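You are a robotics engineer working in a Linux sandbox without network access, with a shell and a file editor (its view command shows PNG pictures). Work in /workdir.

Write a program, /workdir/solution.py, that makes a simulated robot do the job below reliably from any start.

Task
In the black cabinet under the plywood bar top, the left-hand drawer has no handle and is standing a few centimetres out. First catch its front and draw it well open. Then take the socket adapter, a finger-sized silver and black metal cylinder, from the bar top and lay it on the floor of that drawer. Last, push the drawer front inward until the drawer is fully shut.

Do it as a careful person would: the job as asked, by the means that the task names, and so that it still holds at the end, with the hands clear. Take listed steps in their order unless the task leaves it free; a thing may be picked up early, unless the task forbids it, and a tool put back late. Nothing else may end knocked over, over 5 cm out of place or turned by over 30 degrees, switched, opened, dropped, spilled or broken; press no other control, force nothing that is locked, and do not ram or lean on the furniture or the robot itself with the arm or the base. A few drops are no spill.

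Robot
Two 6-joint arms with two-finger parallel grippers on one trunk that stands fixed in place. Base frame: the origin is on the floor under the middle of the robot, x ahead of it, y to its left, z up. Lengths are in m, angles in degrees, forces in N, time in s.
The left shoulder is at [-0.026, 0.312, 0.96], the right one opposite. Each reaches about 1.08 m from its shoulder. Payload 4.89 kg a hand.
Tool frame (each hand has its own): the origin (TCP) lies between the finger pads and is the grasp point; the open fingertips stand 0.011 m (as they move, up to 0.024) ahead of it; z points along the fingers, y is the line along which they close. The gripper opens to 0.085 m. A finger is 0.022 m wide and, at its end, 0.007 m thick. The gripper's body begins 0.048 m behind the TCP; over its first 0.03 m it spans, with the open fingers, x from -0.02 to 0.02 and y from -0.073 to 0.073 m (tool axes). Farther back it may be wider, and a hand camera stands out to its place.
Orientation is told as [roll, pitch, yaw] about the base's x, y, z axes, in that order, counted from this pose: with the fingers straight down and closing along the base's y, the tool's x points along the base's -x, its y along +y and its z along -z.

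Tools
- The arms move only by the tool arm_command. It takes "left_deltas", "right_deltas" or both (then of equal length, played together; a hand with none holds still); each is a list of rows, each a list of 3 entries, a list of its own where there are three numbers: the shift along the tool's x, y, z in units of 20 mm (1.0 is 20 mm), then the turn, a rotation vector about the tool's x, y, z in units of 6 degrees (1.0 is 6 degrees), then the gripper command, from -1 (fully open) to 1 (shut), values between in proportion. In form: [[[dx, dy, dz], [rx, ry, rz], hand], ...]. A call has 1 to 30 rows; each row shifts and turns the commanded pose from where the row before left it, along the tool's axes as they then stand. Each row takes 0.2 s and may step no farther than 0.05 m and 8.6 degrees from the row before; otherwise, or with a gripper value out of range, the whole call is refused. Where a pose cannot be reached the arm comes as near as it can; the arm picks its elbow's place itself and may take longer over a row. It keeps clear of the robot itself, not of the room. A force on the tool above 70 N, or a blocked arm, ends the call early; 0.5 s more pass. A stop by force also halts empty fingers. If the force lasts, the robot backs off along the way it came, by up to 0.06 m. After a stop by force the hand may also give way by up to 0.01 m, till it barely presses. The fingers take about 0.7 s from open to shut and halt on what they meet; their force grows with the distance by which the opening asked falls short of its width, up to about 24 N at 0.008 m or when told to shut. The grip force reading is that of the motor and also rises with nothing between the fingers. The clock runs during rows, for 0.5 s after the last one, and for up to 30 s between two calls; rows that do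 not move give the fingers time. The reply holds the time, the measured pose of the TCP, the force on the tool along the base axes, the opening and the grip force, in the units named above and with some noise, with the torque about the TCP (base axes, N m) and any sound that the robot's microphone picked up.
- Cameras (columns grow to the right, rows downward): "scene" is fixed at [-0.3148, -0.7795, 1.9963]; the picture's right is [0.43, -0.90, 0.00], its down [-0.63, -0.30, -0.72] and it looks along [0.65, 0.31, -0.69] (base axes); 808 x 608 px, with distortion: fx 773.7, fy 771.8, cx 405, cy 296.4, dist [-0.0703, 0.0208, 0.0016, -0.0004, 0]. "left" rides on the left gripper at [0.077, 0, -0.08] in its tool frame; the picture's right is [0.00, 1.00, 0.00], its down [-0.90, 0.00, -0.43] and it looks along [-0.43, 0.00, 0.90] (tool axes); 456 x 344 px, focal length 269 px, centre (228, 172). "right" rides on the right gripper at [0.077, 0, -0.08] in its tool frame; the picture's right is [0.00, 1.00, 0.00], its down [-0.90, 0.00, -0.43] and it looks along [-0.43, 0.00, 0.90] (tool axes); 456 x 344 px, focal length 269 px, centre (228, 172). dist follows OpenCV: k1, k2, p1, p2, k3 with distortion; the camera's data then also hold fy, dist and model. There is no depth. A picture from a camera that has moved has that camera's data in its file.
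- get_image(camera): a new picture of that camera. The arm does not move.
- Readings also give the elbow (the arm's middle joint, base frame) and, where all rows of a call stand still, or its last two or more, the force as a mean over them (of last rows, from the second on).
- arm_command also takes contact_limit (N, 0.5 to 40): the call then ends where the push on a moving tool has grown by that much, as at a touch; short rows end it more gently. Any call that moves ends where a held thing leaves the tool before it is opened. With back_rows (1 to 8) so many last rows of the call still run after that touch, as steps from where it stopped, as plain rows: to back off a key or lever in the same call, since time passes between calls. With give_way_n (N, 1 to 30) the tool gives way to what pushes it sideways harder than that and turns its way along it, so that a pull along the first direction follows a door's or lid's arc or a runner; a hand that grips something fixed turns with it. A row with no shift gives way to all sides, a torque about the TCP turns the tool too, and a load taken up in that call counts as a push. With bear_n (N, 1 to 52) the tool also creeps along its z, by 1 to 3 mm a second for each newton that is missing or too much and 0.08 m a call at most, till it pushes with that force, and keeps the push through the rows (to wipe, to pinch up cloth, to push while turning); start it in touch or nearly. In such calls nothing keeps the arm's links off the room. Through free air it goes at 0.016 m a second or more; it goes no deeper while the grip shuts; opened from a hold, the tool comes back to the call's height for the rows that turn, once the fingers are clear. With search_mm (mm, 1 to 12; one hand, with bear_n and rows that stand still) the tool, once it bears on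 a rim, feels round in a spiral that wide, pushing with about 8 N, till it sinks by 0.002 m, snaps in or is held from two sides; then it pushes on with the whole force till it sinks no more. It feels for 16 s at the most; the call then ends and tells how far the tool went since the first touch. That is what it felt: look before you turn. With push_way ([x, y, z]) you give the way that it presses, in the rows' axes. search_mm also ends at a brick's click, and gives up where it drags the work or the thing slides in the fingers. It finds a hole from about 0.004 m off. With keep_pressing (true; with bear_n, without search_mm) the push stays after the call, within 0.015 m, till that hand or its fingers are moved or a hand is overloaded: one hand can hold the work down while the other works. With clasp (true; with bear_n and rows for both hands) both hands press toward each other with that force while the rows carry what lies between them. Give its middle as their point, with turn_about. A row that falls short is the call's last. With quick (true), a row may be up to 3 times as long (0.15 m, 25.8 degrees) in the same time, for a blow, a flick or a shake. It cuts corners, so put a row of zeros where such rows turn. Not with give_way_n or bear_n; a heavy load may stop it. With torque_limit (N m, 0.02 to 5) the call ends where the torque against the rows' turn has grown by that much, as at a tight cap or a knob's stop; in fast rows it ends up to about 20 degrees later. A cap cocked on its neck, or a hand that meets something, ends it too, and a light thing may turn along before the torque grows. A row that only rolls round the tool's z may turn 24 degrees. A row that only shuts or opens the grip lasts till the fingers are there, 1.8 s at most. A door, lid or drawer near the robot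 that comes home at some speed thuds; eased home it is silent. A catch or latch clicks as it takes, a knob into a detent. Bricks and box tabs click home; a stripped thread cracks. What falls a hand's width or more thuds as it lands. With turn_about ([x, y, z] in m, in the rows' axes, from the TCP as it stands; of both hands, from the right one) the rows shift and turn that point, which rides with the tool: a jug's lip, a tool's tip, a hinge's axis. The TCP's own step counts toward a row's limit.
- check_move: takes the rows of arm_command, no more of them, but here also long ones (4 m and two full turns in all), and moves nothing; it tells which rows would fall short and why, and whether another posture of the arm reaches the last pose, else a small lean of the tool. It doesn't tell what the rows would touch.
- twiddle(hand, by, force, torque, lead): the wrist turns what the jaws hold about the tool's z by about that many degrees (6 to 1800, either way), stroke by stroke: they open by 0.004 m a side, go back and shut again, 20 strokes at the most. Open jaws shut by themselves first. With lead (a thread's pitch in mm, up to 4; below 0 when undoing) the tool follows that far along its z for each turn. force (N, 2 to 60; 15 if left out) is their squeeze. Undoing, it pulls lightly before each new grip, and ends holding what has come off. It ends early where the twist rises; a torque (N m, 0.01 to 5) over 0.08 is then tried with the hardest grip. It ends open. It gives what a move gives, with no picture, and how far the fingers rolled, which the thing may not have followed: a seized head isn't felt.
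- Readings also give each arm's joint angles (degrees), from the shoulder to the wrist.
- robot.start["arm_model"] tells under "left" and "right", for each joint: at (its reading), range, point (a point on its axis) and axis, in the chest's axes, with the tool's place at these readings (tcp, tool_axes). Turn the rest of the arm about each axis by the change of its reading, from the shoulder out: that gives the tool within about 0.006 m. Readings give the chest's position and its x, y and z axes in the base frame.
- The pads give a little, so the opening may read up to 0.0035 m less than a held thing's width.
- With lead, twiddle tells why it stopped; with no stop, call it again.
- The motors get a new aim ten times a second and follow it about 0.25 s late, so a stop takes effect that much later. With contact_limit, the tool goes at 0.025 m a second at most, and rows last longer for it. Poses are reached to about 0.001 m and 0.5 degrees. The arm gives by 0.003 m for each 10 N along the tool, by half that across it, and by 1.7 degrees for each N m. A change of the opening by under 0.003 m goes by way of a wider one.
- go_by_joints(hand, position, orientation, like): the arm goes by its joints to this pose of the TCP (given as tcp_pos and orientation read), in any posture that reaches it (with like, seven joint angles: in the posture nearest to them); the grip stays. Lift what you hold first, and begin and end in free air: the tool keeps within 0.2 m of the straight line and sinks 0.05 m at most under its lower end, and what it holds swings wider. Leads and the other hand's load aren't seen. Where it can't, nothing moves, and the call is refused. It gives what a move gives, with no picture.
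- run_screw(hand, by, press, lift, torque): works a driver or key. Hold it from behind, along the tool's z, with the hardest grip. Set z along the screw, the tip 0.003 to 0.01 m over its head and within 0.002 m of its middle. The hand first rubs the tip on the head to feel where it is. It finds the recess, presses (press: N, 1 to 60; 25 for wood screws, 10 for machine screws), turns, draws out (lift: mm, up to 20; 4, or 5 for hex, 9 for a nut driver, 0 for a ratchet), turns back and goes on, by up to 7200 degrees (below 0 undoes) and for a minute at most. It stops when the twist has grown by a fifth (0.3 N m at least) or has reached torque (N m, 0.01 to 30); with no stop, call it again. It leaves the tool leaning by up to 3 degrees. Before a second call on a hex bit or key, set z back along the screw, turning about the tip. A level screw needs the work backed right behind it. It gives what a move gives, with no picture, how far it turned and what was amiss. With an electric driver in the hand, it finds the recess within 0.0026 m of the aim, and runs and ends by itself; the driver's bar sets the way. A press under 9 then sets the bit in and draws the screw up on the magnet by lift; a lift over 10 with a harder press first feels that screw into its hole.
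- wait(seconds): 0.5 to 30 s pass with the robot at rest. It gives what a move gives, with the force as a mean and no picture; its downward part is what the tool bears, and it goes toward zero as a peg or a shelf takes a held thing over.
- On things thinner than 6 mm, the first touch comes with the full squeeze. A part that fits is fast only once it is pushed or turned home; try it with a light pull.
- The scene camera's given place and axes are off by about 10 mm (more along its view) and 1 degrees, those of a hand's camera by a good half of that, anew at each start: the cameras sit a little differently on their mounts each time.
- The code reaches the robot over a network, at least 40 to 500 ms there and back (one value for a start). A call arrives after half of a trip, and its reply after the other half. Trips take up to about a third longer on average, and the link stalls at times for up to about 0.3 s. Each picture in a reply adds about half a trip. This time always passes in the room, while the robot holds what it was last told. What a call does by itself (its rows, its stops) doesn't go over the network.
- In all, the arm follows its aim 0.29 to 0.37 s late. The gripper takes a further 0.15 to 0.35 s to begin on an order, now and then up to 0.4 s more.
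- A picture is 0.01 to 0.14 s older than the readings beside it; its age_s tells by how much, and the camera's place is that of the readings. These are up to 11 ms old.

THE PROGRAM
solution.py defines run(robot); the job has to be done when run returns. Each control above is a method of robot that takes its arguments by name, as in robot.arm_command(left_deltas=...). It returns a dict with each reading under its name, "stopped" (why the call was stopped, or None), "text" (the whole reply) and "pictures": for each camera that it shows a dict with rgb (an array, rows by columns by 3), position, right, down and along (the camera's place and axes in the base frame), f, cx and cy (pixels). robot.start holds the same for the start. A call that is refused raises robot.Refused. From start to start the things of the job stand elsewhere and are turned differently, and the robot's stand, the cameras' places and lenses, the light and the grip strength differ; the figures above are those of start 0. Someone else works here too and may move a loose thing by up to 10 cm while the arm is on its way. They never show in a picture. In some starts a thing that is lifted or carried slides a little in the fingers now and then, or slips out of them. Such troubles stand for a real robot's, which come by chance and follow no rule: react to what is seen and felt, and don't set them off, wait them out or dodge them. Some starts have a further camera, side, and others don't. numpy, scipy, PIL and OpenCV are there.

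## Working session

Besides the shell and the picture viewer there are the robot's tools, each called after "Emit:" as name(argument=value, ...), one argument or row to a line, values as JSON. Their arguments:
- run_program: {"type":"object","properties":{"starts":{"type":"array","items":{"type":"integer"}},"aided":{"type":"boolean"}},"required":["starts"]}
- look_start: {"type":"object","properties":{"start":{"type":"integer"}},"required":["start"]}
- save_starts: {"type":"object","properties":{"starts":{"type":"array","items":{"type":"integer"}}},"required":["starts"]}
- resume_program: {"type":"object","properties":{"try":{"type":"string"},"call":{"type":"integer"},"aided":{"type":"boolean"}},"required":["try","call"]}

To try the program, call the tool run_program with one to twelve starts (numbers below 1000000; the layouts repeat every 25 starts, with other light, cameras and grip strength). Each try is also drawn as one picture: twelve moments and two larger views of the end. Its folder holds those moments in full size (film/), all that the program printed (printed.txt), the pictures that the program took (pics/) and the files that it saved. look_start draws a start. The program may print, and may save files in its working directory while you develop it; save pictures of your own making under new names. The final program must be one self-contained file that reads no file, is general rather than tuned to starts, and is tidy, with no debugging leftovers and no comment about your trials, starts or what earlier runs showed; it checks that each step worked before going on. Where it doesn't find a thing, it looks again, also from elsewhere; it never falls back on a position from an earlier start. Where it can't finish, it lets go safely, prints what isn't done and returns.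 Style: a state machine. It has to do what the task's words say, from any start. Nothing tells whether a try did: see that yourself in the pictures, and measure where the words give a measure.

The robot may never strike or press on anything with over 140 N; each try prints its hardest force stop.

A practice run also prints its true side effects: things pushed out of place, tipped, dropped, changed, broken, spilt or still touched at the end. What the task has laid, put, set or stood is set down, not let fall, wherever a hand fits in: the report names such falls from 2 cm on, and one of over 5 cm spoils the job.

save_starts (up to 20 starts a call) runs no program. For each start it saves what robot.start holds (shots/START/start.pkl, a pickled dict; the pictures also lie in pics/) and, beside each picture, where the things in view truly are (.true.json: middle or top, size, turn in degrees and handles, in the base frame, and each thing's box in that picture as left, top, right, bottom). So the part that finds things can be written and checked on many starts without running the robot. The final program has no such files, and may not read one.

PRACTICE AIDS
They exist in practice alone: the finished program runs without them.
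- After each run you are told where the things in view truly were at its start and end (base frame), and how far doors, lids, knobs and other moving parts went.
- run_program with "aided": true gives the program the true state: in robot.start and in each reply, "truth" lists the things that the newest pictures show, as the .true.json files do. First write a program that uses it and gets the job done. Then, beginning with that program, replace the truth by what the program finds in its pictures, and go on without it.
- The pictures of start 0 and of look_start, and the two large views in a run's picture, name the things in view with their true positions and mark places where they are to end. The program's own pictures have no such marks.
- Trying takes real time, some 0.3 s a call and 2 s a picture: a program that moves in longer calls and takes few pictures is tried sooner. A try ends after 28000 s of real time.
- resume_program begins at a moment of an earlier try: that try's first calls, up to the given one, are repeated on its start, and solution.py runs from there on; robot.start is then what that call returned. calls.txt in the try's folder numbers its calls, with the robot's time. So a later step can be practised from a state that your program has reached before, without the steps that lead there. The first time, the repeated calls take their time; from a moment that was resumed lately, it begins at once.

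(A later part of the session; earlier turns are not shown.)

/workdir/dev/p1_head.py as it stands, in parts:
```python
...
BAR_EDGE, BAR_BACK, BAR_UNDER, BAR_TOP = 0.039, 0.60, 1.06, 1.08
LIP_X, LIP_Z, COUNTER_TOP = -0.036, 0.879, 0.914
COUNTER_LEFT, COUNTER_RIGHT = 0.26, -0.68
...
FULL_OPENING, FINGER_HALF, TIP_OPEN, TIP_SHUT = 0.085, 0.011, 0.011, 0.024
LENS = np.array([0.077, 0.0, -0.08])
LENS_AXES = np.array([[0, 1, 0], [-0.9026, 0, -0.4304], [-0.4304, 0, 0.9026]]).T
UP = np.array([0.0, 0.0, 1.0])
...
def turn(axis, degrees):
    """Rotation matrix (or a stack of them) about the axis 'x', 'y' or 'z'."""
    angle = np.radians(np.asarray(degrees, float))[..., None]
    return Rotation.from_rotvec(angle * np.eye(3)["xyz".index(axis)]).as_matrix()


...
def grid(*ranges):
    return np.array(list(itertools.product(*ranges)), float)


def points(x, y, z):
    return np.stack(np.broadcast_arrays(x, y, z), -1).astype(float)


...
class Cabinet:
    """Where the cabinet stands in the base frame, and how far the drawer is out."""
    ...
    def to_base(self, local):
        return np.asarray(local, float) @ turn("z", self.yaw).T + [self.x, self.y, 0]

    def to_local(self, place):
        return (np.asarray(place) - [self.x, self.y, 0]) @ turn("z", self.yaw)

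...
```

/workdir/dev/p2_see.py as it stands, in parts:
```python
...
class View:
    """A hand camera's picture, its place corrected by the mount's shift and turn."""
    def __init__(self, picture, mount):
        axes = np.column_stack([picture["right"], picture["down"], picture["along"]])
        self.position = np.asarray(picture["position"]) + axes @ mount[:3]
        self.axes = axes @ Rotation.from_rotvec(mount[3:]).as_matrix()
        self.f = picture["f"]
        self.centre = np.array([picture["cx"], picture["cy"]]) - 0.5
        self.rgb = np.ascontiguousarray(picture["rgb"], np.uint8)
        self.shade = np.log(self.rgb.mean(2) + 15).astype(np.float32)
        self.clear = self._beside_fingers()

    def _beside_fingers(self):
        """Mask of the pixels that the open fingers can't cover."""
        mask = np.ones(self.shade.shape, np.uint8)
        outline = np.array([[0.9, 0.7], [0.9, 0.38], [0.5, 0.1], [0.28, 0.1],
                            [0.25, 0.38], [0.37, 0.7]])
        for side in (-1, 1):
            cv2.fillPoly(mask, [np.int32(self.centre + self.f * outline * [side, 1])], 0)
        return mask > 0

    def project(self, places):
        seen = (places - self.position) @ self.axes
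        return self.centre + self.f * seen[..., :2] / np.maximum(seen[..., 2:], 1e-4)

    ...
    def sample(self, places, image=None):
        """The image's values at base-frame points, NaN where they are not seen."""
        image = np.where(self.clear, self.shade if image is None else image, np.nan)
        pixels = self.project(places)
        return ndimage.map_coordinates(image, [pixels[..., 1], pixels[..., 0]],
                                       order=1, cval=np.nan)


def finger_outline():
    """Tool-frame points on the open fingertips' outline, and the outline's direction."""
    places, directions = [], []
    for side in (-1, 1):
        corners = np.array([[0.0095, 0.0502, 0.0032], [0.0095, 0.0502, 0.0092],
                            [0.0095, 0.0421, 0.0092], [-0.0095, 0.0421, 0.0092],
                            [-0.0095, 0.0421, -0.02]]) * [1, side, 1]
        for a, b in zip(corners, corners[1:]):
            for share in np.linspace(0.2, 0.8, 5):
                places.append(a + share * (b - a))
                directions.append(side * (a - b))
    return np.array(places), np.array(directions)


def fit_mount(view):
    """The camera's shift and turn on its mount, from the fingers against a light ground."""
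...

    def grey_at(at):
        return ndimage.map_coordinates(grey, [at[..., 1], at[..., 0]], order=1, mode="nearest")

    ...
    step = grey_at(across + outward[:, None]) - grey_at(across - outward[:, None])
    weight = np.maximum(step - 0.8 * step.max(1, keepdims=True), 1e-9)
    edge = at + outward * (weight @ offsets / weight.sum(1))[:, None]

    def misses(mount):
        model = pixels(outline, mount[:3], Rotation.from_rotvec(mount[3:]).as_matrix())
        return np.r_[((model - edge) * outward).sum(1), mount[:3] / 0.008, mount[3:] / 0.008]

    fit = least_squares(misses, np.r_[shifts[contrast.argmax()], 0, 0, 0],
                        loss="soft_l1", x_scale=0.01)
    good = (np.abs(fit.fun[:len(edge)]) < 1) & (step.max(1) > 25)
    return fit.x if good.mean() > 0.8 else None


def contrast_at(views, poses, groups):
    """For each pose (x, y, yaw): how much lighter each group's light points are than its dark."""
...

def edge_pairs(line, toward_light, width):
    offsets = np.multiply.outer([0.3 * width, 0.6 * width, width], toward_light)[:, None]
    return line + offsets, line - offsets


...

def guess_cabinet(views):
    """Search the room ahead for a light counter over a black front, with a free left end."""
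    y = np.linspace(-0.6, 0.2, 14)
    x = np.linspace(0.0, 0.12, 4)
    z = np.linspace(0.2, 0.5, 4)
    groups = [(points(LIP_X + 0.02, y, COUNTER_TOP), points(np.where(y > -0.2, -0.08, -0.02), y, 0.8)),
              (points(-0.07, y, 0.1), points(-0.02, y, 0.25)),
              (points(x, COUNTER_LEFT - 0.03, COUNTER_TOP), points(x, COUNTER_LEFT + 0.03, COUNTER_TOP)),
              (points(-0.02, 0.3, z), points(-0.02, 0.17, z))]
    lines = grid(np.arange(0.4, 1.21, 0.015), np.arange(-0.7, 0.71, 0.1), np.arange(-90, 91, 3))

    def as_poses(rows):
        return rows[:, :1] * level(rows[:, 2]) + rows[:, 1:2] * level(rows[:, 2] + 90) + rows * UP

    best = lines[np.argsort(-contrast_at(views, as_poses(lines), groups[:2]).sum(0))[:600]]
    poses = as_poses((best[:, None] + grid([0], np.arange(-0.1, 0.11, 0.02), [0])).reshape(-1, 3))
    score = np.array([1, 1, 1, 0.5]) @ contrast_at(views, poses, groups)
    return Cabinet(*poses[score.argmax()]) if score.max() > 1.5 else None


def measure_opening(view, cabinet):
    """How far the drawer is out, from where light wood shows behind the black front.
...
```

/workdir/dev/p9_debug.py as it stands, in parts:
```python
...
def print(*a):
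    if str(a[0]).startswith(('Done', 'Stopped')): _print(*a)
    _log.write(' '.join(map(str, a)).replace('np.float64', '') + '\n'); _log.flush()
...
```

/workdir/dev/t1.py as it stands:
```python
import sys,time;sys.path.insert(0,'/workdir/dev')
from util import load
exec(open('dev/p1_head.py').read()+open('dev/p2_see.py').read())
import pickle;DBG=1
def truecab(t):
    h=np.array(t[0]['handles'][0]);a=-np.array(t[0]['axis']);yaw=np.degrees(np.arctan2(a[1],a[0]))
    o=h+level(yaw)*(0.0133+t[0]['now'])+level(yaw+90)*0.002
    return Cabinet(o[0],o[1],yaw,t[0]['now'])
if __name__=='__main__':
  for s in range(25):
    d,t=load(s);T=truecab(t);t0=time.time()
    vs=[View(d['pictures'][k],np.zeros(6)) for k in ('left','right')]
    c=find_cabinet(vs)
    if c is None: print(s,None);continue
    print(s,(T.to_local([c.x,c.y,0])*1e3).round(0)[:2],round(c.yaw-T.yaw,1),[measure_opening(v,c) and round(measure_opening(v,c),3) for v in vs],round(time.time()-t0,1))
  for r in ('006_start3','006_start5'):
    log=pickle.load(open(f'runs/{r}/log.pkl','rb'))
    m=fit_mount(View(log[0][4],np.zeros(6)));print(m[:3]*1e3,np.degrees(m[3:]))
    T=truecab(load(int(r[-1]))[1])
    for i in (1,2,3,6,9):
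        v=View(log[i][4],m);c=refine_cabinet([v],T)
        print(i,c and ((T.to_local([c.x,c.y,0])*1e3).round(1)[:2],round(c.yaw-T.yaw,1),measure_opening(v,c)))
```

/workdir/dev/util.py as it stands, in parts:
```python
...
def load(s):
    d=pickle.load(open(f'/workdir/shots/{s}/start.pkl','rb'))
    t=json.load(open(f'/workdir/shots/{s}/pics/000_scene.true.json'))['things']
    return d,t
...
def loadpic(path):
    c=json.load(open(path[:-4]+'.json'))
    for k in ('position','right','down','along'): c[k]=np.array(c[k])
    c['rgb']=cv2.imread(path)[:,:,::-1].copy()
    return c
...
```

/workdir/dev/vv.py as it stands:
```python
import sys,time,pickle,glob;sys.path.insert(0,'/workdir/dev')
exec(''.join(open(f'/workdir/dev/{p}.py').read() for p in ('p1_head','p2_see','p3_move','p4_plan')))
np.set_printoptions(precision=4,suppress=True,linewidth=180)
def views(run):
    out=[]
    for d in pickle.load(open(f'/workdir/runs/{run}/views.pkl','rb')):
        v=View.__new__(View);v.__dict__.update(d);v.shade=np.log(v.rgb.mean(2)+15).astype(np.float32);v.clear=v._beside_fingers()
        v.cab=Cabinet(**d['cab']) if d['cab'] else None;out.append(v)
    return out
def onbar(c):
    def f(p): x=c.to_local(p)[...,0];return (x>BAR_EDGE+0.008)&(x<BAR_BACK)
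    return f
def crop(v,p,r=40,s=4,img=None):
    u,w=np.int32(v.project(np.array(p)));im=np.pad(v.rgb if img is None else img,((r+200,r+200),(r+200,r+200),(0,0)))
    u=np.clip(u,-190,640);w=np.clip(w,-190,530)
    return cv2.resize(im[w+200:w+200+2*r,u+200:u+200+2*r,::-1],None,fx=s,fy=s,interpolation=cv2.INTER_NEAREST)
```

```bash
cd /workdir && cp dev/p2_see.py dev/p2_old.py && python3 - <<'EOF'
s=open('dev/p2_see.py').read()
s=s.replace('''        axes = np.column_stack([picture["right"], picture["down"], picture["along"]])
        self.position = np.asarray(picture["position"]) + axes @ mount[:3]
        self.axes = axes @ Rotation.from_rotvec(mount[3:]).as_matrix()
''','''        self.told = (np.asarray(picture["position"]),
                     np.column_stack([picture["right"], picture["down"], picture["along"]]))
        self.set_mount(mount)
''')
s=s.replace('''    def _beside_fingers(self):''','''    def set_mount(self, mount):
        position, axes = self.told
        self.position = position + axes @ mount[:3]
        self.axes = axes @ Rotation.from_rotvec(mount[3:]).as_matrix()

    def _beside_fingers(self):''')
s=s.replace('''def finger_outline():''','''def value_at(image, pixels):
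    """The image's values between its pixels; NaN outside it."""
    return ndimage.map_coordinates(image, [pixels[..., 1], pixels[..., 0]], order=1, cval=np.nan)


def square_to(lines):
    return lines[:, ::-1] * [1, -1] / np.linalg.norm(lines, axis=1, keepdims=True)


def snap(image, pixels, ways, reach):
    """Move each pixel along its way to the steepest rise nearby. Gives them and the rises."""
    offsets = np.arange(-reach, reach + 0.01, 0.1)
    ways = ways[:, None]
    across = pixels[:, None] + offsets[:, None] * ways
    step = value_at(image, across + ways) - value_at(image, across - ways)
    step[np.isnan(step).any(1)] = 0
    weight = np.maximum(step - 0.8 * step.max(1, keepdims=True), 1e-9)
    return pixels + ways[:, 0] * (weight @ offsets / weight.sum(1))[:, None], step.max(1)


def finger_outline():''')
s=s.replace('''        image = np.where(self.clear, self.shade if image is None else image, np.nan)
        pixels = self.project(places)
        return ndimage.map_coordinates(image, [pixels[..., 1], pixels[..., 0]],
                                       order=1, cval=np.nan)
''','''        image = np.where(self.clear, self.shade if image is None else image, np.nan)
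        return value_at(image, self.project(places))
''')
i=s.index("    def grey_at(at):");j=s.index("    def misses(mount):")
s=s[:i]+'''    outward = square_to(pixels(outline + 0.01 * direction, 0) - pixels(outline, 0))
    shifts = grid(*[np.arange(-0.018, 0.0181, 0.001)] * 3)
    at = pixels(outline, shifts[:, None])
    contrast = value_at(grey, at + 2.5 * outward) - value_at(grey, at - 2.5 * outward)
    best = np.nan_to_num(contrast).mean(1).argmax()
    edge, rise = snap(grey, at[best], outward, 5)

'''+s[j:]
s=s.replace("""np.r_[shifts[contrast.argmax()], 0, 0, 0],
                        loss="soft_l1", x_scale=0.01)""","""np.r_[shifts[best], 0, 0, 0], loss="soft_l1", x_scale=0.01)""").replace("(step.max(1) > 25)","(rise > 25)")
i=s.index("def edge_pairs(");j=s.index("def guess_cabinet(")
s=s[:i]+'''def furniture_edges():
    """The counter's lip, its left end and the bar top's edge, and which side of each is light."""
    y = np.arange(-0.6, 0.245, 0.015)
    return [(points(LIP_X, y, LIP_Z), np.array([1.0, 0, 0])),
            (points(np.arange(-0.02, 0.13, 0.005), COUNTER_LEFT, COUNTER_TOP - 0.003),
             np.array([0, -1.0, 0])),
            (points(BAR_EDGE, y + 0.1, BAR_TOP), np.array([1.0, 0, 0]))]


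def refine_cabinet(view, cabinet):
    """Search for the counter's lip and left end near a guess. None if they don't show."""
    pose = np.array([cabinet.x, cabinet.y, cabinet.yaw])
    lip, end, _ = furniture_edges()
    for reach, width in ((0.05, 0.014), (0.008, 0.005)):
        span = np.linspace(-reach, reach, 25)
        for (line, to_light), moves in ((lip, grid(span, [0], span * 120)),
                                        (end, grid([0], span * 1.5, [0]))):
            offsets = np.multiply.outer([0.3 * width, 0.6 * width, width], to_light)[:, None]
            poses = pose + moves @ turn("z", pose[2]).T
            score = contrast_at([view], poses, [(line + offsets, line - offsets)])[0]
            if score.max() < 0.3:
                return None
            pose = poses[score.argmax()]
    return Cabinet(*pose)


def fit_cabinet(views, cabinet, mount):
    """Fit the cabinet's pose to its edges in one camera's views, and that camera's mount too.

    The fingers don't tell how the camera is turned about them; the edges do.
    """
    fingertips = (TIP_OPEN * UP - LENS) @ LENS_AXES

    def placed(unknown):
        swing = np.r_[unknown[3:], 0]
        turned = mount + np.r_[np.cross(fingertips, swing), swing]
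        for view in views:
            view.set_mount(turned)
        return Cabinet(*unknown[:3]), turned

    def sightings(cabinet, reach):
        for view, (line, to_light) in itertools.product(views, furniture_edges()):
            at = view.project(cabinet.to_base(line))
            lighter = view.project(cabinet.to_base(line + 0.01 * to_light)) - at
            across = square_to(np.gradient(at, axis=0) + 1e-9)
            across *= np.sign((lighter * across).sum(1, keepdims=True))
            edge, rise = snap(np.where(view.clear, view.shade, np.nan), at, across, reach)
            seen = rise > 0.15
            yield view, line[seen], edge[seen], across[seen]

    def misses(unknown):
        cabinet = placed(unknown)[0]
        return np.concatenate([((view.project(cabinet.to_base(line)) - edge) * across).sum(1)
                               for view, line, edge, across in found] + [unknown[3:] / 0.008])

    unknown = np.array([cabinet.x, cabinet.y, cabinet.yaw, 0, 0])
    for reach in (7, 3):
        found = list(sightings(placed(unknown)[0], reach))
        fit = least_squares(misses, unknown, x_scale=[0.01, 0.01, 1, 0.01, 0.01],
                            loss="cauchy", f_scale=reach / 5)
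        unknown = fit.x
    LAST[:] = [found, fit]
    return placed(unknown) if (np.abs(fit.fun) < 1).sum() > 60 else None


LAST = []
'''+s[j:]
open('dev/p2_see.py','w').write(s)
EOF
cat > dev/t10.py <<'EOF'
exec(open('dev/vv.py').read())
from util import load,loadpic
from t1 import truecab
E=[];RS={}
for run in sys.argv[1:]:
    s=int(run.split('start')[1]);T=Cabinet(**truecab(load(s%25)[1]).__dict__)
    fs=[f for f in sorted(glob.glob(run+'/pics/*t.png')) if '/000_' not in f][:8]
    V=[View(loadpic(f),np.zeros(6)) for f in fs]
    k=[i for i,v in enumerate(V) if abs(T.to_local(v.position)[2]-1.123)<0.02 and abs(T.to_local(v.position)[0]+0.225)<0.03][0]
    m=fit_mount(V[0]);vs=[V[0],V[k-1],V[k]]
    for v in vs: v.set_mount(m)
    c0=refine_cabinet(V[k-1],Cabinet(T.x+0.02,T.y-0.02,T.yaw+2))
    c,m2=fit_cabinet(vs,c0,m)
    f=lambda c:np.r_[(T.to_local([c.x,c.y,0])*1e3)[:2],c.yaw-T.yaw]
    o=measure_opening(V[k],c)
    E.append(np.r_[f(c0),f(c),1e3*(o-0.06)-f(c)[0]]);found,fit=LAST;n=0;txt=''
    for q,(v,l,e,a) in enumerate(found):
        r=fit.fun[n:n+len(l)];n+=len(l)
        if len(l)>3: txt+=' %d%d:%d/%.2f'%(q//3,q%3,len(l),np.median(r));RS.setdefault(q,[]).append(np.median(r))
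    print(run[5:],E[-1].round(1),np.degrees(fit.x[3:]).round(2),(np.abs(fit.fun)<1).sum(),txt)
print(np.mean(E,0),np.std(E,0));print({k:round(float(np.mean(v)),2) for k,v in RS.items()})
EOF
python3 dev/t10.py runs/009* runs/008_start[0568] runs/008_start17 runs/008_start20 runs/007_start3
```

```text
009_start1 [ 1.7 -1.  -0.1 -3.4  0.6  0.2  2.4] [0.41 0.35] 141  00:19/0.70 01:30/-0.05 02:21/0.26 10:44/-0.21 11:30/0.07 12:17/1.39 20:21/-1.14
009_start10 [-2.8  0.  -0.1 -2.7  1.3  0.   1.7] [-0.14  0.09] 164  00:18/0.97 01:30/0.06 02:26/0.20 10:44/-0.43 11:30/0.02 12:19/0.63 20:22/-0.98
009_start11 [ 6.9  2.6  0.3 -1.2 -2.2  0.1  1.3] [ 0.62 -0.11] 165  00:17/0.56 01:30/-0.04 02:22/0.24 10:44/-0.50 11:29/0.05 12:18/0.72 20:24/-0.25
009_start12 [ 1.4  1.2 -0.8 -1.2 -1.4 -0.2  0.9] [ 0.09 -0.14] 151  00:34/0.07 02:27/0.23 10:44/-0.68 11:30/0.01 12:19/0.67 20:23/-0.72
009_start13 [ 3.2 -0.8 -0.3 -0.2 -0.7 -0.   0.6] [0.28 0.16] 139  01:30/0.04 02:22/0.40 10:42/-0.28 11:30/-0.02 12:17/0.86 20:23/-0.63
009_start14 [-8.3 -4.1 -0.7 -1.3 -4.  -0.3  1.4] [-0.76 -0.19] 137  00:28/-0.06 02:25/0.25 10:43/-0.19 11:30/0.02 12:18/1.00 20:22/-1.05
009_start15 [ 3.8  3.4  0.5 -1.2 -3.6 -0.1  0.5] [ 0.17 -0.68] 125  00:30/0.15 02:28/0.25 10:42/-0.99 11:30/-0.00 12:17/0.61 20:28/-0.79
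009_start18 [ 0.7  0.2 -0.1 -2.7 -1.3 -0.1  1.8] [ 0.1  -0.11] 150  00:20/0.29 01:30/0.05 02:25/0.20 10:43/-0.84 11:30/0.04 12:18/0.42 20:22/-1.22
009_start2 [-2.  -5.2 -0.2 -1.7 -2.3 -0.1  0.7] [-0.28  0.2 ] 156  00:12/0.93 01:30/-0.02 02:25/0.37 10:46/-0.64 11:30/-0.10 12:18/0.42 20:23/-0.85
009_start4 [-0.4  2.3  0.3 -1.7 -1.3  0.2  1.4] [ 0.01 -0.36] 148  00:15/0.34 01:30/0.00 02:26/0.26 10:45/-0.42 11:30/0.01 12:17/1.01 20:23/-0.52
009_start7 [-0.8 -3.  -0.1 -3.3  1.  -0.   2.8] [0.16 0.46] 138  00:17/0.66 01:30/0.00 02:26/0.17 10:45/-0.29 11:30/0.01 12:16/1.50 20:23/-1.26
009_start9 [ 2.2  6.4  0.  -2.9 -2.6  0.2  3.2] [ 0.37 -0.61] 164  00:18/0.87 01:30/-0.04 02:26/0.07 10:45/-0.46 11:30/0.12 12:20/0.83 20:23/-0.25
008_start0 [ 6.1  6.5  0.3 -2.5 -1.7  0.2  0.1] [ 0.35 -0.75] 128  00:33/0.06 02:30/0.02 10:44/-1.45 11:30/0.05 12:19/0.10 20:23/-1.67 21:4/-0.33
008_start5 [ 4.   0.2 -0.1 -1.2 -2.1 -0.2  1.4] [ 0.23 -0.06] 126  00:19/0.16 02:27/0.17 10:44/-0.70 11:30/0.00 12:18/0.60 20:23/-0.54
008_start6 [ 2.8 -0.8 -0.1 -2.  -5.7 -0.3  1.6] [ 0.34 -0.42] 127  00:34/0.12 02:28/0.14 10:42/-0.41 11:28/-0.01 12:18/1.27 20:22/-1.23
008_start8 [ 3.6  6.4  0.  -1.4 -0.   0.3  1.2] [ 0.41 -0.39] 153  00:13/1.21 01:30/-0.03 02:24/0.06 10:42/-0.50 11:30/0.12 12:18/0.44 20:22/-0.50
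008_start17 [ 4.5  0.2 -0.5 -0.4  2.8 -0.4  0.9] [0.22 0.47] 101  02:24/0.20 10:43/-0.95 11:30/-0.02 12:17/0.28 20:22/-0.62
008_start20 [-12.9  -9.7   0.7  -3.7  -3.5   0.5   5.6] [-1.03  0.08] 109  02:18/-0.30 10:43/-0.36 11:30/-0.02 12:17/0.47 20:21/0.81
007_start3 [ 2.   2.4  0.1 -1.1  0.2 -0.1 -0.9] [-0.07 -0.23] 121  00:22/0.27 01:30/-0.04 02:23/0.14 10:43/-1.39 11:30/0.01 12:17/0.25 20:23/-1.76
[ 0.8229  0.3762 -0.0358 -1.8922 -1.3948 -0.0083  1.4982] [4.6733 3.9823 0.3684 0.996  2.0195 0.2182 1.3195]
{0: 0.46, 1: -0.01, 2: 0.17, 3: -0.62, 4: 0.02, 5: 0.71, 6: -0.8, 7: -0.33}
```

```bash
cd /workdir && ls -la . dev && cat build.sh && cat dev/p1_head.py && cat dev/p2_see.py
```

```text
.:
total 80
drwxr-xr-x  7 agent agent  4096 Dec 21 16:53 .
drwxr-xr-x 22 root  root   4096 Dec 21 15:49 ..
-rwxr-xr-x  1 agent agent   251 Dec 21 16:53 build.sh
drwxr-xr-x  2 agent agent  4096 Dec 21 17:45 dev
drwxr-xr-x  2 agent agent  4096 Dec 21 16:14 pics
drwxr-xr-x 29 agent agent  4096 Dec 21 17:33 runs
drwxr-xr-x 27 agent agent  4096 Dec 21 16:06 shots
-rw-r--r--  1 agent agent 45886 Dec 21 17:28 solution.py
drwxr-xr-x  3 agent agent  4096 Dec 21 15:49 start0

dev:
total 13968
drwxr-xr-x 2 agent agent     4096 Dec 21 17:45 .
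drwxr-xr-x 7 agent agent     4096 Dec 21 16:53 ..
-rw-r--r-- 1 agent agent     2115 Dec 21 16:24 ba.py
-rw-r--r-- 1 agent agent 14128119 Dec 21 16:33 cal.pkl
-rw-r--r-- 1 agent agent      968 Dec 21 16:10 ex1.py
-rw-r--r-- 1 agent agent     1375 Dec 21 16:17 ex2.py
-rw-r--r-- 1 agent agent     1649 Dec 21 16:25 ex3.py
-rw-r--r-- 1 agent agent     1464 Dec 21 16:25 f1.py
-rw-r--r-- 1 agent agent     2235 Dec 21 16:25 lib.py
-rw-r--r-- 1 agent agent      771 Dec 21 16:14 mont.py
-rw-r--r-- 1 agent agent     4615 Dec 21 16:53 p1_head.py
-rw-r--r-- 1 agent agent    13413 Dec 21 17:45 p2_old.py
-rw-r--r-- 1 agent agent    15743 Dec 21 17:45 p2_see.py
-rw-r--r-- 1 agent agent     7106 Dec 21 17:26 p3_move.py
-rw-r--r-- 1 agent agent     5597 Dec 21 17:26 p4_plan.py
-rw-r--r-- 1 agent agent    12879 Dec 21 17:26 p5_job.py
-rw-r--r-- 1 agent agent     2361 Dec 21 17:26 p9_debug.py
-rw-r--r-- 1 agent agent      887 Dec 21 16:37 t.py
-rw-r--r-- 1 agent agent     1168 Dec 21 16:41 t1.py
-rw-r--r-- 1 agent agent     1187 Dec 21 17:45 t10.py
-rw-r--r-- 1 agent agent     1272 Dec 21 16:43 t2.py
-rw-r--r-- 1 agent agent     1574 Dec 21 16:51 t3.py
-rw-r--r-- 1 agent agent      648 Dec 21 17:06 t4.py
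-rw-r--r-- 1 agent agent      778 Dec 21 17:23 t5.py
-rw-r--r-- 1 agent agent     1528 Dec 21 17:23 t6.py
-rw-r--r-- 1 agent agent      798 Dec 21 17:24 t7.py
-rw-r--r-- 1 agent agent     1597 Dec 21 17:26 t8.py
-rw-r--r-- 1 agent agent      683 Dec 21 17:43 t9.py
-rw-r--r-- 1 agent agent     1341 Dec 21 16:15 util.py
-rw-r--r-- 1 agent agent      950 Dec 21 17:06 vv.py
-rw-r--r-- 1 agent agent     1205 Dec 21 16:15 xs.py
#!/bin/bash
cd /workdir
cat dev/p1_head.py dev/p2_see.py dev/p3_move.py dev/p4_plan.py dev/p5_job.py > solution.py
[ "$1" = dev ] && cat dev/p9_debug.py >> solution.py
python3 -c "import ast;ast.parse(open('solution.py').read())" && wc -l solution.py
"""Open the handleless drawer, lay the socket adapter on its floor, shut the drawer.

Everything is found with the hand cameras, each calibrated on its own fingers.
Cabinet frame: the origin is on the floor under the middle of the drawer's opening,
x points into the cabinet, y to the left, z up. Lengths in m, angles in degrees.
"""
import itertools
from collections import Counter
from dataclasses import dataclass, replace

import cv2
import numpy as np
from scipy import ndimage
from scipy.optimize import least_squares
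from scipy.spatial.transform import Rotation

# Sizes of the furniture, in the cabinet frame.
BAR_EDGE, BAR_BACK, BAR_UNDER, BAR_TOP = 0.039, 0.60, 1.06, 1.08
LIP_X, LIP_Z, COUNTER_TOP = -0.036, 0.879, 0.914
COUNTER_LEFT, COUNTER_RIGHT = 0.26, -0.68
FRONT_TOP, FRONT_BOTTOM, FRONT_THICK, FRONT_HALF = 0.851, 0.695, 0.0195, 0.2
WALL_TOP, WALL_INNER, WALL_OUTER = 0.812, 0.161, 0.175
FLOOR_Z, FLOOR_START, FLOOR_END = 0.722, 0.03, 0.368   # start, end: behind the front
DRAW_TO, WELL_OPEN, HOOK_SLACK = 0.352, 0.335, 0.01
FREE_ABOVE, FREE_BEFORE = 1.16, -0.12    # the hand is free above this z, or short of this x
FLOOR_VIEWS = [(-0.19, 0, 1.08, -13), (-0.2, 0.04, 1.0, -8), (-0.2, -0.04, 1.0, -8)]

# The adapter.
LENGTH, RADIUS, BLACK_RADIUS = 0.075, 0.011, 0.009
GRIP_OFFSET = 0.01                          # from its middle toward the silver end
TIP_GAP = 0.002                             # left under the fingertips when it is gripped
HOVER, CARRY_LIFT, ENTRY_RISE = 0.09, 0.025, 0.22

# The hand, in the tool frame.
FULL_OPENING, FINGER_HALF, TIP_OPEN, TIP_SHUT = 0.085, 0.011, 0.011, 0.024
LENS = np.array([0.077, 0.0, -0.08])
LENS_AXES = np.array([[0, 1, 0], [-0.9026, 0, -0.4304], [-0.4304, 0, 0.9026]]).T
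UP = np.array([0.0, 0.0, 1.0])
POINTING_DOWN = np.diag([-1.0, 1.0, -1.0])


class GiveUp(Exception):
    """The job can't be carried on."""


# ---------------------------------------------------------------- geometry

def turn(axis, degrees):
    """Rotation matrix (or a stack of them) about the axis 'x', 'y' or 'z'."""
    angle = np.radians(np.asarray(degrees, float))[..., None]
    return Rotation.from_rotvec(angle * np.eye(3)["xyz".index(axis)]).as_matrix()


def tool_axes(heading, lean, spin=0.0):
    """Tool axes with the fingers leaning from straight down toward a heading.

    With spin 0 the camera hangs under the leaning hand, with 180 it rides on top.
    """
    return turn("z", heading) @ turn("y", -np.asarray(lean)) @ POINTING_DOWN @ turn("z", spin)


def level(heading):
    """Level unit vector (or a stack of them) along a heading."""
    return turn("z", heading)[..., 0]


def wrapped(degrees, period=360.0):
    return (degrees + period / 2) % period - period / 2


def grid(*ranges):
    return np.array(list(itertools.product(*ranges)), float)


def points(x, y, z):
    return np.stack(np.broadcast_arrays(x, y, z), -1).astype(float)


def tip_length(opening):
    """How far the fingertips stand ahead of the TCP at an opening."""
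    return TIP_SHUT - (TIP_SHUT - TIP_OPEN) * (opening / FULL_OPENING) ** 2


@dataclass
class Cabinet:
    """Where the cabinet stands in the base frame, and how far the drawer is out."""
    x: float
    y: float
    yaw: float
    opening: float = 0.0

    def to_base(self, local):
        return np.asarray(local, float) @ turn("z", self.yaw).T + [self.x, self.y, 0]

    def to_local(self, place):
        return (np.asarray(place) - [self.x, self.y, 0]) @ turn("z", self.yaw)

    def tool(self, lean, spin=0.0):
        return tool_axes(self.yaw, lean, spin)

    def clearance(self, places):
        """Distance of base-frame points from the furniture."""
        front = -self.opening
        boxes = np.array([
            [[BAR_EDGE, -1.0, BAR_UNDER], [0.8, 2.0, BAR_TOP]],
            [[LIP_X - 0.002, COUNTER_RIGHT, LIP_Z], [0.6, COUNTER_LEFT, COUNTER_TOP]],
            [[-FRONT_THICK, COUNTER_RIGHT, 0], [0.6, -WALL_OUTER, LIP_Z]],
            [[0, WALL_OUTER, 0], [0.6, COUNTER_LEFT, LIP_Z]],
            [[0, -WALL_OUTER, WALL_TOP], [0.6, WALL_OUTER, LIP_Z]],
            [[front - FRONT_THICK, -FRONT_HALF, FRONT_BOTTOM], [front, FRONT_HALF, FRONT_TOP]],
            [[front, WALL_INNER, FRONT_BOTTOM], [0, WALL_OUTER, WALL_TOP]],
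            [[front, -WALL_OUTER, FRONT_BOTTOM], [0, -WALL_INNER, WALL_TOP]],
            [[front, -WALL_OUTER, FRONT_BOTTOM], [0.6, WALL_OUTER, FLOOR_Z + 0.01]]])
        local = self.to_local(places)[..., None, :]
        outside = np.maximum(np.maximum(boxes[:, 0] - local, local - boxes[:, 1]), 0)
        return np.linalg.norm(outside, axis=-1).min(-1)


# ---------------------------------------------------------------- seeing

class View:
    """A hand camera's picture, its place corrected by the mount's shift and turn."""

    def __init__(self, picture, mount):
        self.told = (np.asarray(picture["position"]),
                     np.column_stack([picture["right"], picture["down"], picture["along"]]))
        self.set_mount(mount)
        self.f = picture["f"]
        self.centre = np.array([picture["cx"], picture["cy"]]) - 0.5
        self.rgb = np.ascontiguousarray(picture["rgb"], np.uint8)
        self.shade = np.log(self.rgb.mean(2) + 15).astype(np.float32)
        self.clear = self._beside_fingers()

    def set_mount(self, mount):
        position, axes = self.told
        self.position = position + axes @ mount[:3]
        self.axes = axes @ Rotation.from_rotvec(mount[3:]).as_matrix()

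    def _beside_fingers(self):
        """Mask of the pixels that the open fingers can't cover."""
        mask = np.ones(self.shade.shape, np.uint8)
        outline = np.array([[0.9, 0.7], [0.9, 0.38], [0.5, 0.1], [0.28, 0.1],
                            [0.25, 0.38], [0.37, 0.7]])
        for side in (-1, 1):
            cv2.fillPoly(mask, [np.int32(self.centre + self.f * outline * [side, 1])], 0)
        return mask > 0

    def project(self, places):
        seen = (places - self.position) @ self.axes
        return self.centre + self.f * seen[..., :2] / np.maximum(seen[..., 2:], 1e-4)

    def on_plane(self, pixels, height):
        """Where the rays through the pixels meet a level plane."""
        flat = (np.asarray(pixels, float) - self.centre) / self.f
        rays = points(flat[..., 0], flat[..., 1], 1) @ self.axes.T
        run = (height - self.position[2]) / np.minimum(rays[..., 2:], -1e-4)
        return self.position + rays * run

    def sample(self, places, image=None):
        """The image's values at base-frame points, NaN where they are not seen."""
        image = np.where(self.clear, self.shade if image is None else image, np.nan)
        return value_at(image, self.project(places))


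def value_at(image, pixels):
    """The image's values between its pixels; NaN outside it."""
    return ndimage.map_coordinates(image, [pixels[..., 1], pixels[..., 0]], order=1, cval=np.nan)


def square_to(lines):
    return lines[:, ::-1] * [1, -1] / np.linalg.norm(lines, axis=1, keepdims=True)


def snap(image, pixels, ways, reach):
    """Move each pixel along its way to the steepest rise nearby. Gives them and the rises."""
    offsets = np.arange(-reach, reach + 0.01, 0.1)
    ways = ways[:, None]
    across = pixels[:, None] + offsets[:, None] * ways
    step = value_at(image, across + ways) - value_at(image, across - ways)
    step[np.isnan(step).any(1)] = 0
    weight = np.maximum(step - 0.8 * step.max(1, keepdims=True), 1e-9)
    return pixels + ways[:, 0] * (weight @ offsets / weight.sum(1))[:, None], step.max(1)


def finger_outline():
    """Tool-frame points on the open fingertips' outline, and the outline's direction."""
    places, directions = [], []
    for side in (-1, 1):
        corners = np.array([[0.0095, 0.0502, 0.0032], [0.0095, 0.0502, 0.0092],
                            [0.0095, 0.0421, 0.0092], [-0.0095, 0.0421, 0.0092],
                            [-0.0095, 0.0421, -0.02]]) * [1, side, 1]
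        for a, b in zip(corners, corners[1:]):
            for share in np.linspace(0.2, 0.8, 5):
                places.append(a + share * (b - a))
                directions.append(side * (a - b))
    return np.array(places), np.array(directions)


def fit_mount(view):
    """The camera's shift and turn on its mount, from the fingers against a light ground."""
    outline, direction = finger_outline()
    grey = ndimage.gaussian_filter(view.rgb.mean(2), 0.7)

    def pixels(places, shift, rotation=np.eye(3)):
        seen = ((places - LENS) @ LENS_AXES - shift) @ rotation
        return view.centre + view.f * seen[..., :2] / seen[..., 2:]

    outward = square_to(pixels(outline + 0.01 * direction, 0) - pixels(outline, 0))
    shifts = grid(*[np.arange(-0.018, 0.0181, 0.001)] * 3)
    at = pixels(outline, shifts[:, None])
    contrast = value_at(grey, at + 2.5 * outward) - value_at(grey, at - 2.5 * outward)
    best = np.nan_to_num(contrast).mean(1).argmax()
    edge, rise = snap(grey, at[best], outward, 5)

    def misses(mount):
        model = pixels(outline, mount[:3], Rotation.from_rotvec(mount[3:]).as_matrix())
        return np.r_[((model - edge) * outward).sum(1), mount[:3] / 0.008, mount[3:] / 0.008]

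    fit = least_squares(misses, np.r_[shifts[best], 0, 0, 0], loss="soft_l1", x_scale=0.01)
    good = (np.abs(fit.fun[:len(edge)]) < 1) & (rise > 25)
    return fit.x if good.mean() > 0.8 else None


def contrast_at(views, poses, groups):
    """For each pose (x, y, yaw): how much lighter each group's light points are than its dark."""
    rotations = turn("z", poses[:, 2]).transpose(0, 2, 1)
    origins = points(poses[:, :1], poses[:, 1:2], 0)
    scores = []
    for light, dark in groups:
        light, dark = (p.reshape(-1, 3) @ rotations + origins for p in (light, dark))
        steps = np.hstack([np.clip(v.sample(light) - v.sample(dark), -0.8, 0.8) for v in views])
        seen = np.isfinite(steps).sum(1)
        scores.append(np.nansum(steps, 1) / np.maximum(seen, 0.3 * light.shape[1]))
    return np.array(scores)


def furniture_edges():
    """The counter's lip, its left end and the bar top's edge, and which side of each is light."""
    y = np.arange(-0.6, 0.245, 0.015)
    return [(points(LIP_X, y, LIP_Z), np.array([1.0, 0, 0])),
            (points(np.arange(-0.02, 0.13, 0.005), COUNTER_LEFT, COUNTER_TOP - 0.003),
             np.array([0, -1.0, 0])),
            (points(BAR_EDGE, y + 0.1, BAR_TOP), np.array([1.0, 0, 0]))]


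def refine_cabinet(view, cabinet):
    """Search for the counter's lip and left end near a guess. None if they don't show."""
    pose = np.array([cabinet.x, cabinet.y, cabinet.yaw])
    lip, end, _ = furniture_edges()
    for reach, width in ((0.05, 0.014), (0.008, 0.005)):
        span = np.linspace(-reach, reach, 25)
        for (line, to_light), moves in ((lip, grid(span, [0], span * 120)),
                                        (end, grid([0], span * 1.5, [0]))):
            offsets = np.multiply.outer([0.3 * width, 0.6 * width, width], to_light)[:, None]
            poses = pose + moves @ turn("z", pose[2]).T
            score = contrast_at([view], poses, [(line + offsets, line - offsets)])[0]
            if score.max() < 0.3:
                return None
            pose = poses[score.argmax()]
    return Cabinet(*pose)


def fit_cabinet(views, cabinet, mount):
    """Fit the cabinet's pose to its edges in one camera's views, and that camera's mount too.

    The fingers don't tell how the camera is turned about them; the edges do.
    """
    fingertips = (TIP_OPEN * UP - LENS) @ LENS_AXES

    def placed(unknown):
        swing = np.r_[unknown[3:], 0]
        turned = mount + np.r_[np.cross(fingertips, swing), swing]
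        for view in views:
            view.set_mount(turned)
        return Cabinet(*unknown[:3]), turned

    def sightings(cabinet, reach):
        for view, (line, to_light) in itertools.product(views, furniture_edges()):
            at = view.project(cabinet.to_base(line))
            lighter = view.project(cabinet.to_base(line + 0.01 * to_light)) - at
            across = square_to(np.gradient(at, axis=0) + 1e-9)
            across *= np.sign((lighter * across).sum(1, keepdims=True))
            edge, rise = snap(np.where(view.clear, view.shade, np.nan), at, across, reach)
            seen = rise > 0.15
            yield view, line[seen], edge[seen], across[seen]

    def misses(unknown):
        cabinet = placed(unknown)[0]
        return np.concatenate([((view.project(cabinet.to_base(line)) - edge) * across).sum(1)
                               for view, line, edge, across in found] + [unknown[3:] / 0.008])

    unknown = np.array([cabinet.x, cabinet.y, cabinet.yaw, 0, 0])
    for reach in (7, 3):
        found = list(sightings(placed(unknown)[0], reach))
        fit = least_squares(misses, unknown, x_scale=[0.01, 0.01, 1, 0.01, 0.01],
                            loss="cauchy", f_scale=reach / 5)
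        unknown = fit.x
    LAST[:] = [found, fit]
    return placed(unknown) if (np.abs(fit.fun) < 1).sum() > 60 else None


LAST = []
def guess_cabinet(views):
    """Search the room ahead for a light counter over a black front, with a free left end."""
    y = np.linspace(-0.6, 0.2, 14)
    x = np.linspace(0.0, 0.12, 4)
    z = np.linspace(0.2, 0.5, 4)
    groups = [(points(LIP_X + 0.02, y, COUNTER_TOP), points(np.where(y > -0.2, -0.08, -0.02), y, 0.8)),
              (points(-0.07, y, 0.1), points(-0.02, y, 0.25)),
              (points(x, COUNTER_LEFT - 0.03, COUNTER_TOP), points(x, COUNTER_LEFT + 0.03, COUNTER_TOP)),
              (points(-0.02, 0.3, z), points(-0.02, 0.17, z))]
    lines = grid(np.arange(0.4, 1.21, 0.015), np.arange(-0.7, 0.71, 0.1), np.arange(-90, 91, 3))

    def as_poses(rows):
        return rows[:, :1] * level(rows[:, 2]) + rows[:, 1:2] * level(rows[:, 2] + 90) + rows * UP

    best = lines[np.argsort(-contrast_at(views, as_poses(lines), groups[:2]).sum(0))[:600]]
    poses = as_poses((best[:, None] + grid([0], np.arange(-0.1, 0.11, 0.02), [0])).reshape(-1, 3))
    score = np.array([1, 1, 1, 0.5]) @ contrast_at(views, poses, groups)
    return Cabinet(*poses[score.argmax()]) if score.max() > 1.5 else None


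def measure_opening(view, cabinet):
    """How far the drawer is out, from where light wood shows behind the black front.

    The camera has to stand nearer to the robot than the front. None if no wood shows.
    """
    lip = cabinet.to_base([LIP_X, 0, LIP_Z])
    last = cabinet.to_local(view.on_plane(view.project(lip), FRONT_TOP))[0]
    x = np.arange(cabinet.to_local(view.position)[0], last - 0.004, 0.001)
    strip = cabinet.to_base(points(x[:, None], np.linspace(-0.13, 0.13, 53), FRONT_TOP))
    red, _, blue = np.moveaxis(view.rgb.astype(np.float32), 2, 0)
    wood = view.sample(strip, np.log(np.maximum(red + 2 * np.minimum(red - blue, 0), 0) + 15))
    wood = np.array([np.percentile(row[np.isfinite(row)], 70) if np.isfinite(row).sum() > 10
                     else np.nan for row in wood])
    steps = np.nan_to_num([np.percentile(wood[i + 2:i + 12], 20) - np.median(wood[i - 24:i - 1])
                           for i in range(24, len(x) - 11)])
    if not len(steps) or steps.max() < 0.35:
        return None
    first = np.flatnonzero(steps > max(0.35, 0.6 * steps.max()))[0] + 24
    rise = np.nan_to_num(wood[first + 1:first + 13] - wood[first - 3:first + 9])
    return -x[first - 1 + rise.argmax()]


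@dataclass
class Adapter:
    """The adapter at rest: its middle, and the heading of its silver end."""
    middle: np.ndarray
    heading: float

    @property
    def ground(self):
        return self.middle[2] - RADIUS

    def outline(self):
        along, across = level(self.heading), level(self.heading + 90)
        angle = np.linspace(0, 2 * np.pi, 16, endpoint=False)[:, None]
        ring = np.cos(angle) * across + np.sin(angle) * UP
        rings = ((LENGTH / 2, RADIUS), (0, RADIUS), (-LENGTH / 2, BLACK_RADIUS))
        return self.middle + np.vstack([at * along + radius * ring for at, radius in rings])


def fit_adapter(view, blob, ground, cyan):
    """Fit the adapter's shape to a blob of pixels. Gives it and the misfit in m."""
    pixels = np.argwhere(blob)[:, ::-1].astype(float)
    middle = view.on_plane(pixels, ground + RADIUS).mean(0)
    scale = (middle - view.position) @ view.axes[:, 2] / view.f
    directions = level(np.arange(0, 360, 11.25))[:, :2].T
    extent = (pixels @ directions).max(0)

    def placed(pose):
        return Adapter(np.array([pose[0], pose[1], ground + RADIUS]), pose[2])

    def misses(pose):
        miss = (view.project(placed(pose).outline()) @ directions).max(0) - extent
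        return scale * (miss - np.clip(miss.mean(), -1, 1))

    first = min(([*middle[:2], h] for h in range(0, 180, 10)),
                key=lambda pose: np.abs(misses(pose)).sum())
    along = (view.on_plane(pixels, ground + RADIUS) - middle) @ level(first[2])
    if np.mean(np.sign(along) * (cyan[blob] - cyan[blob].mean())) < 0:
        first[2] += 180
    fit = least_squares(misses, first, x_scale=[0.001, 0.001, 1], loss="soft_l1", f_scale=0.001)
    return placed(fit.x), np.sqrt(np.mean(fit.fun ** 2))


def find_adapter(view, ground, is_open_ground):
    """The adapter on a wooden surface; is_open_ground tells where that surface shows.

    Unlike its shadow, the metal is bluer than the wood, and its silver half greener too.
    """
    rows, columns = np.indices(view.shade.shape)
    region = view.clear & is_open_ground(view.on_plane(np.dstack([columns, rows]), ground))
    if region.sum() < 2000:
        return None
    filled = np.where(region[..., None], view.rgb, np.median(view.rgb[region], 0)).astype(np.uint8)
    change = np.log((filled + 10.0) / (cv2.medianBlur(filled, 121) + 10.0))
    red, green, blue = np.moveaxis(ndimage.gaussian_filter(change, (0.6, 0.6, 0)), 2, 0)
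    best, least = None, 0.0028
    for darkness in (0.3, 0.5, 0.75, 1.1):
        marked = ndimage.binary_closing((blue - red > 0.11) | (green < -darkness), np.ones((3, 3)))
        labels, count = ndimage.label(marked, np.ones((3, 3)))
        for label in range(1, count + 1):
            blob = labels == label
            if blob.sum() < 60 or np.percentile((green - red)[blob], 85) < 0.06:
                continue
            adapter, misfit = fit_adapter(view, blob, ground, green - red)
            if misfit < least:
                best, least = adapter, misfit
    return best


# What the adapter and the opened fingers cover when it is laid down, in the cabinet's axes.
LENGTHWISE = np.vstack([grid(np.linspace(-LENGTH / 2, LENGTH / 2, 12), [-RADIUS, RADIUS], [0]),
                        grid(np.linspace(-0.02, 0.02, 6), [-0.026, -0.018, 0.018, 0.026], [0])])
CROSSWISE = grid([-0.012, 0, 0.012], np.linspace(-0.05, 0.05, 15), [0])


class FloorMap:
    """The drawer's floor seen from above: how far each place is from what lies there."""
    CELL = 0.002

    def __init__(self, view, cabinet):
        self.cabinet = cabinet
        self.x = np.arange(FLOOR_START, FLOOR_END + 0.03, self.CELL) - cabinet.opening
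        self.y = np.arange(-WALL_INNER + 0.006, WALL_INNER - 0.006, self.CELL)
        shade = view.sample(cabinet.to_base(points(self.x[:, None], self.y, FLOOR_Z + 0.005)))
        seen = np.isfinite(shade)
        shade = np.where(seen, shade, np.median(shade[seen]))
        wood = ndimage.grey_closing(shade, size=(21, 21))
        free = seen & (shade > wood - 0.45) & (wood > np.median(shade) - 0.8)
        self.room = ndimage.distance_transform_edt(np.pad(free, 1))[1:-1, 1:-1] * self.CELL

    def room_at(self, places):
        local = self.cabinet.to_local(places)
        cells = [(local[..., 0] - self.x[0]) / self.CELL, (local[..., 1] - self.y[0]) / self.CELL]
        return ndimage.map_coordinates(self.room, cells, order=1)

    def best_spot(self, footprint, side=1):
        """The frontmost place with room for a footprint, rather on one side; None if none."""
        x = self.x[self.x < FLOOR_END - self.cabinet.opening - LENGTH / 2]
        middles = grid(x[::2], self.y[np.abs(self.y) < 0.068][::3], [FLOOR_Z + RADIUS])
        room = self.room_at(self.cabinet.to_base(middles[:, None] + footprint)).min(1)
        best = np.argmax(np.minimum(room, 0.014) + middles @ [-0.01, 0.001 * side, 0])
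        return self.cabinet.to_base(middles[best]) if room[best] > 0.004 else None
```

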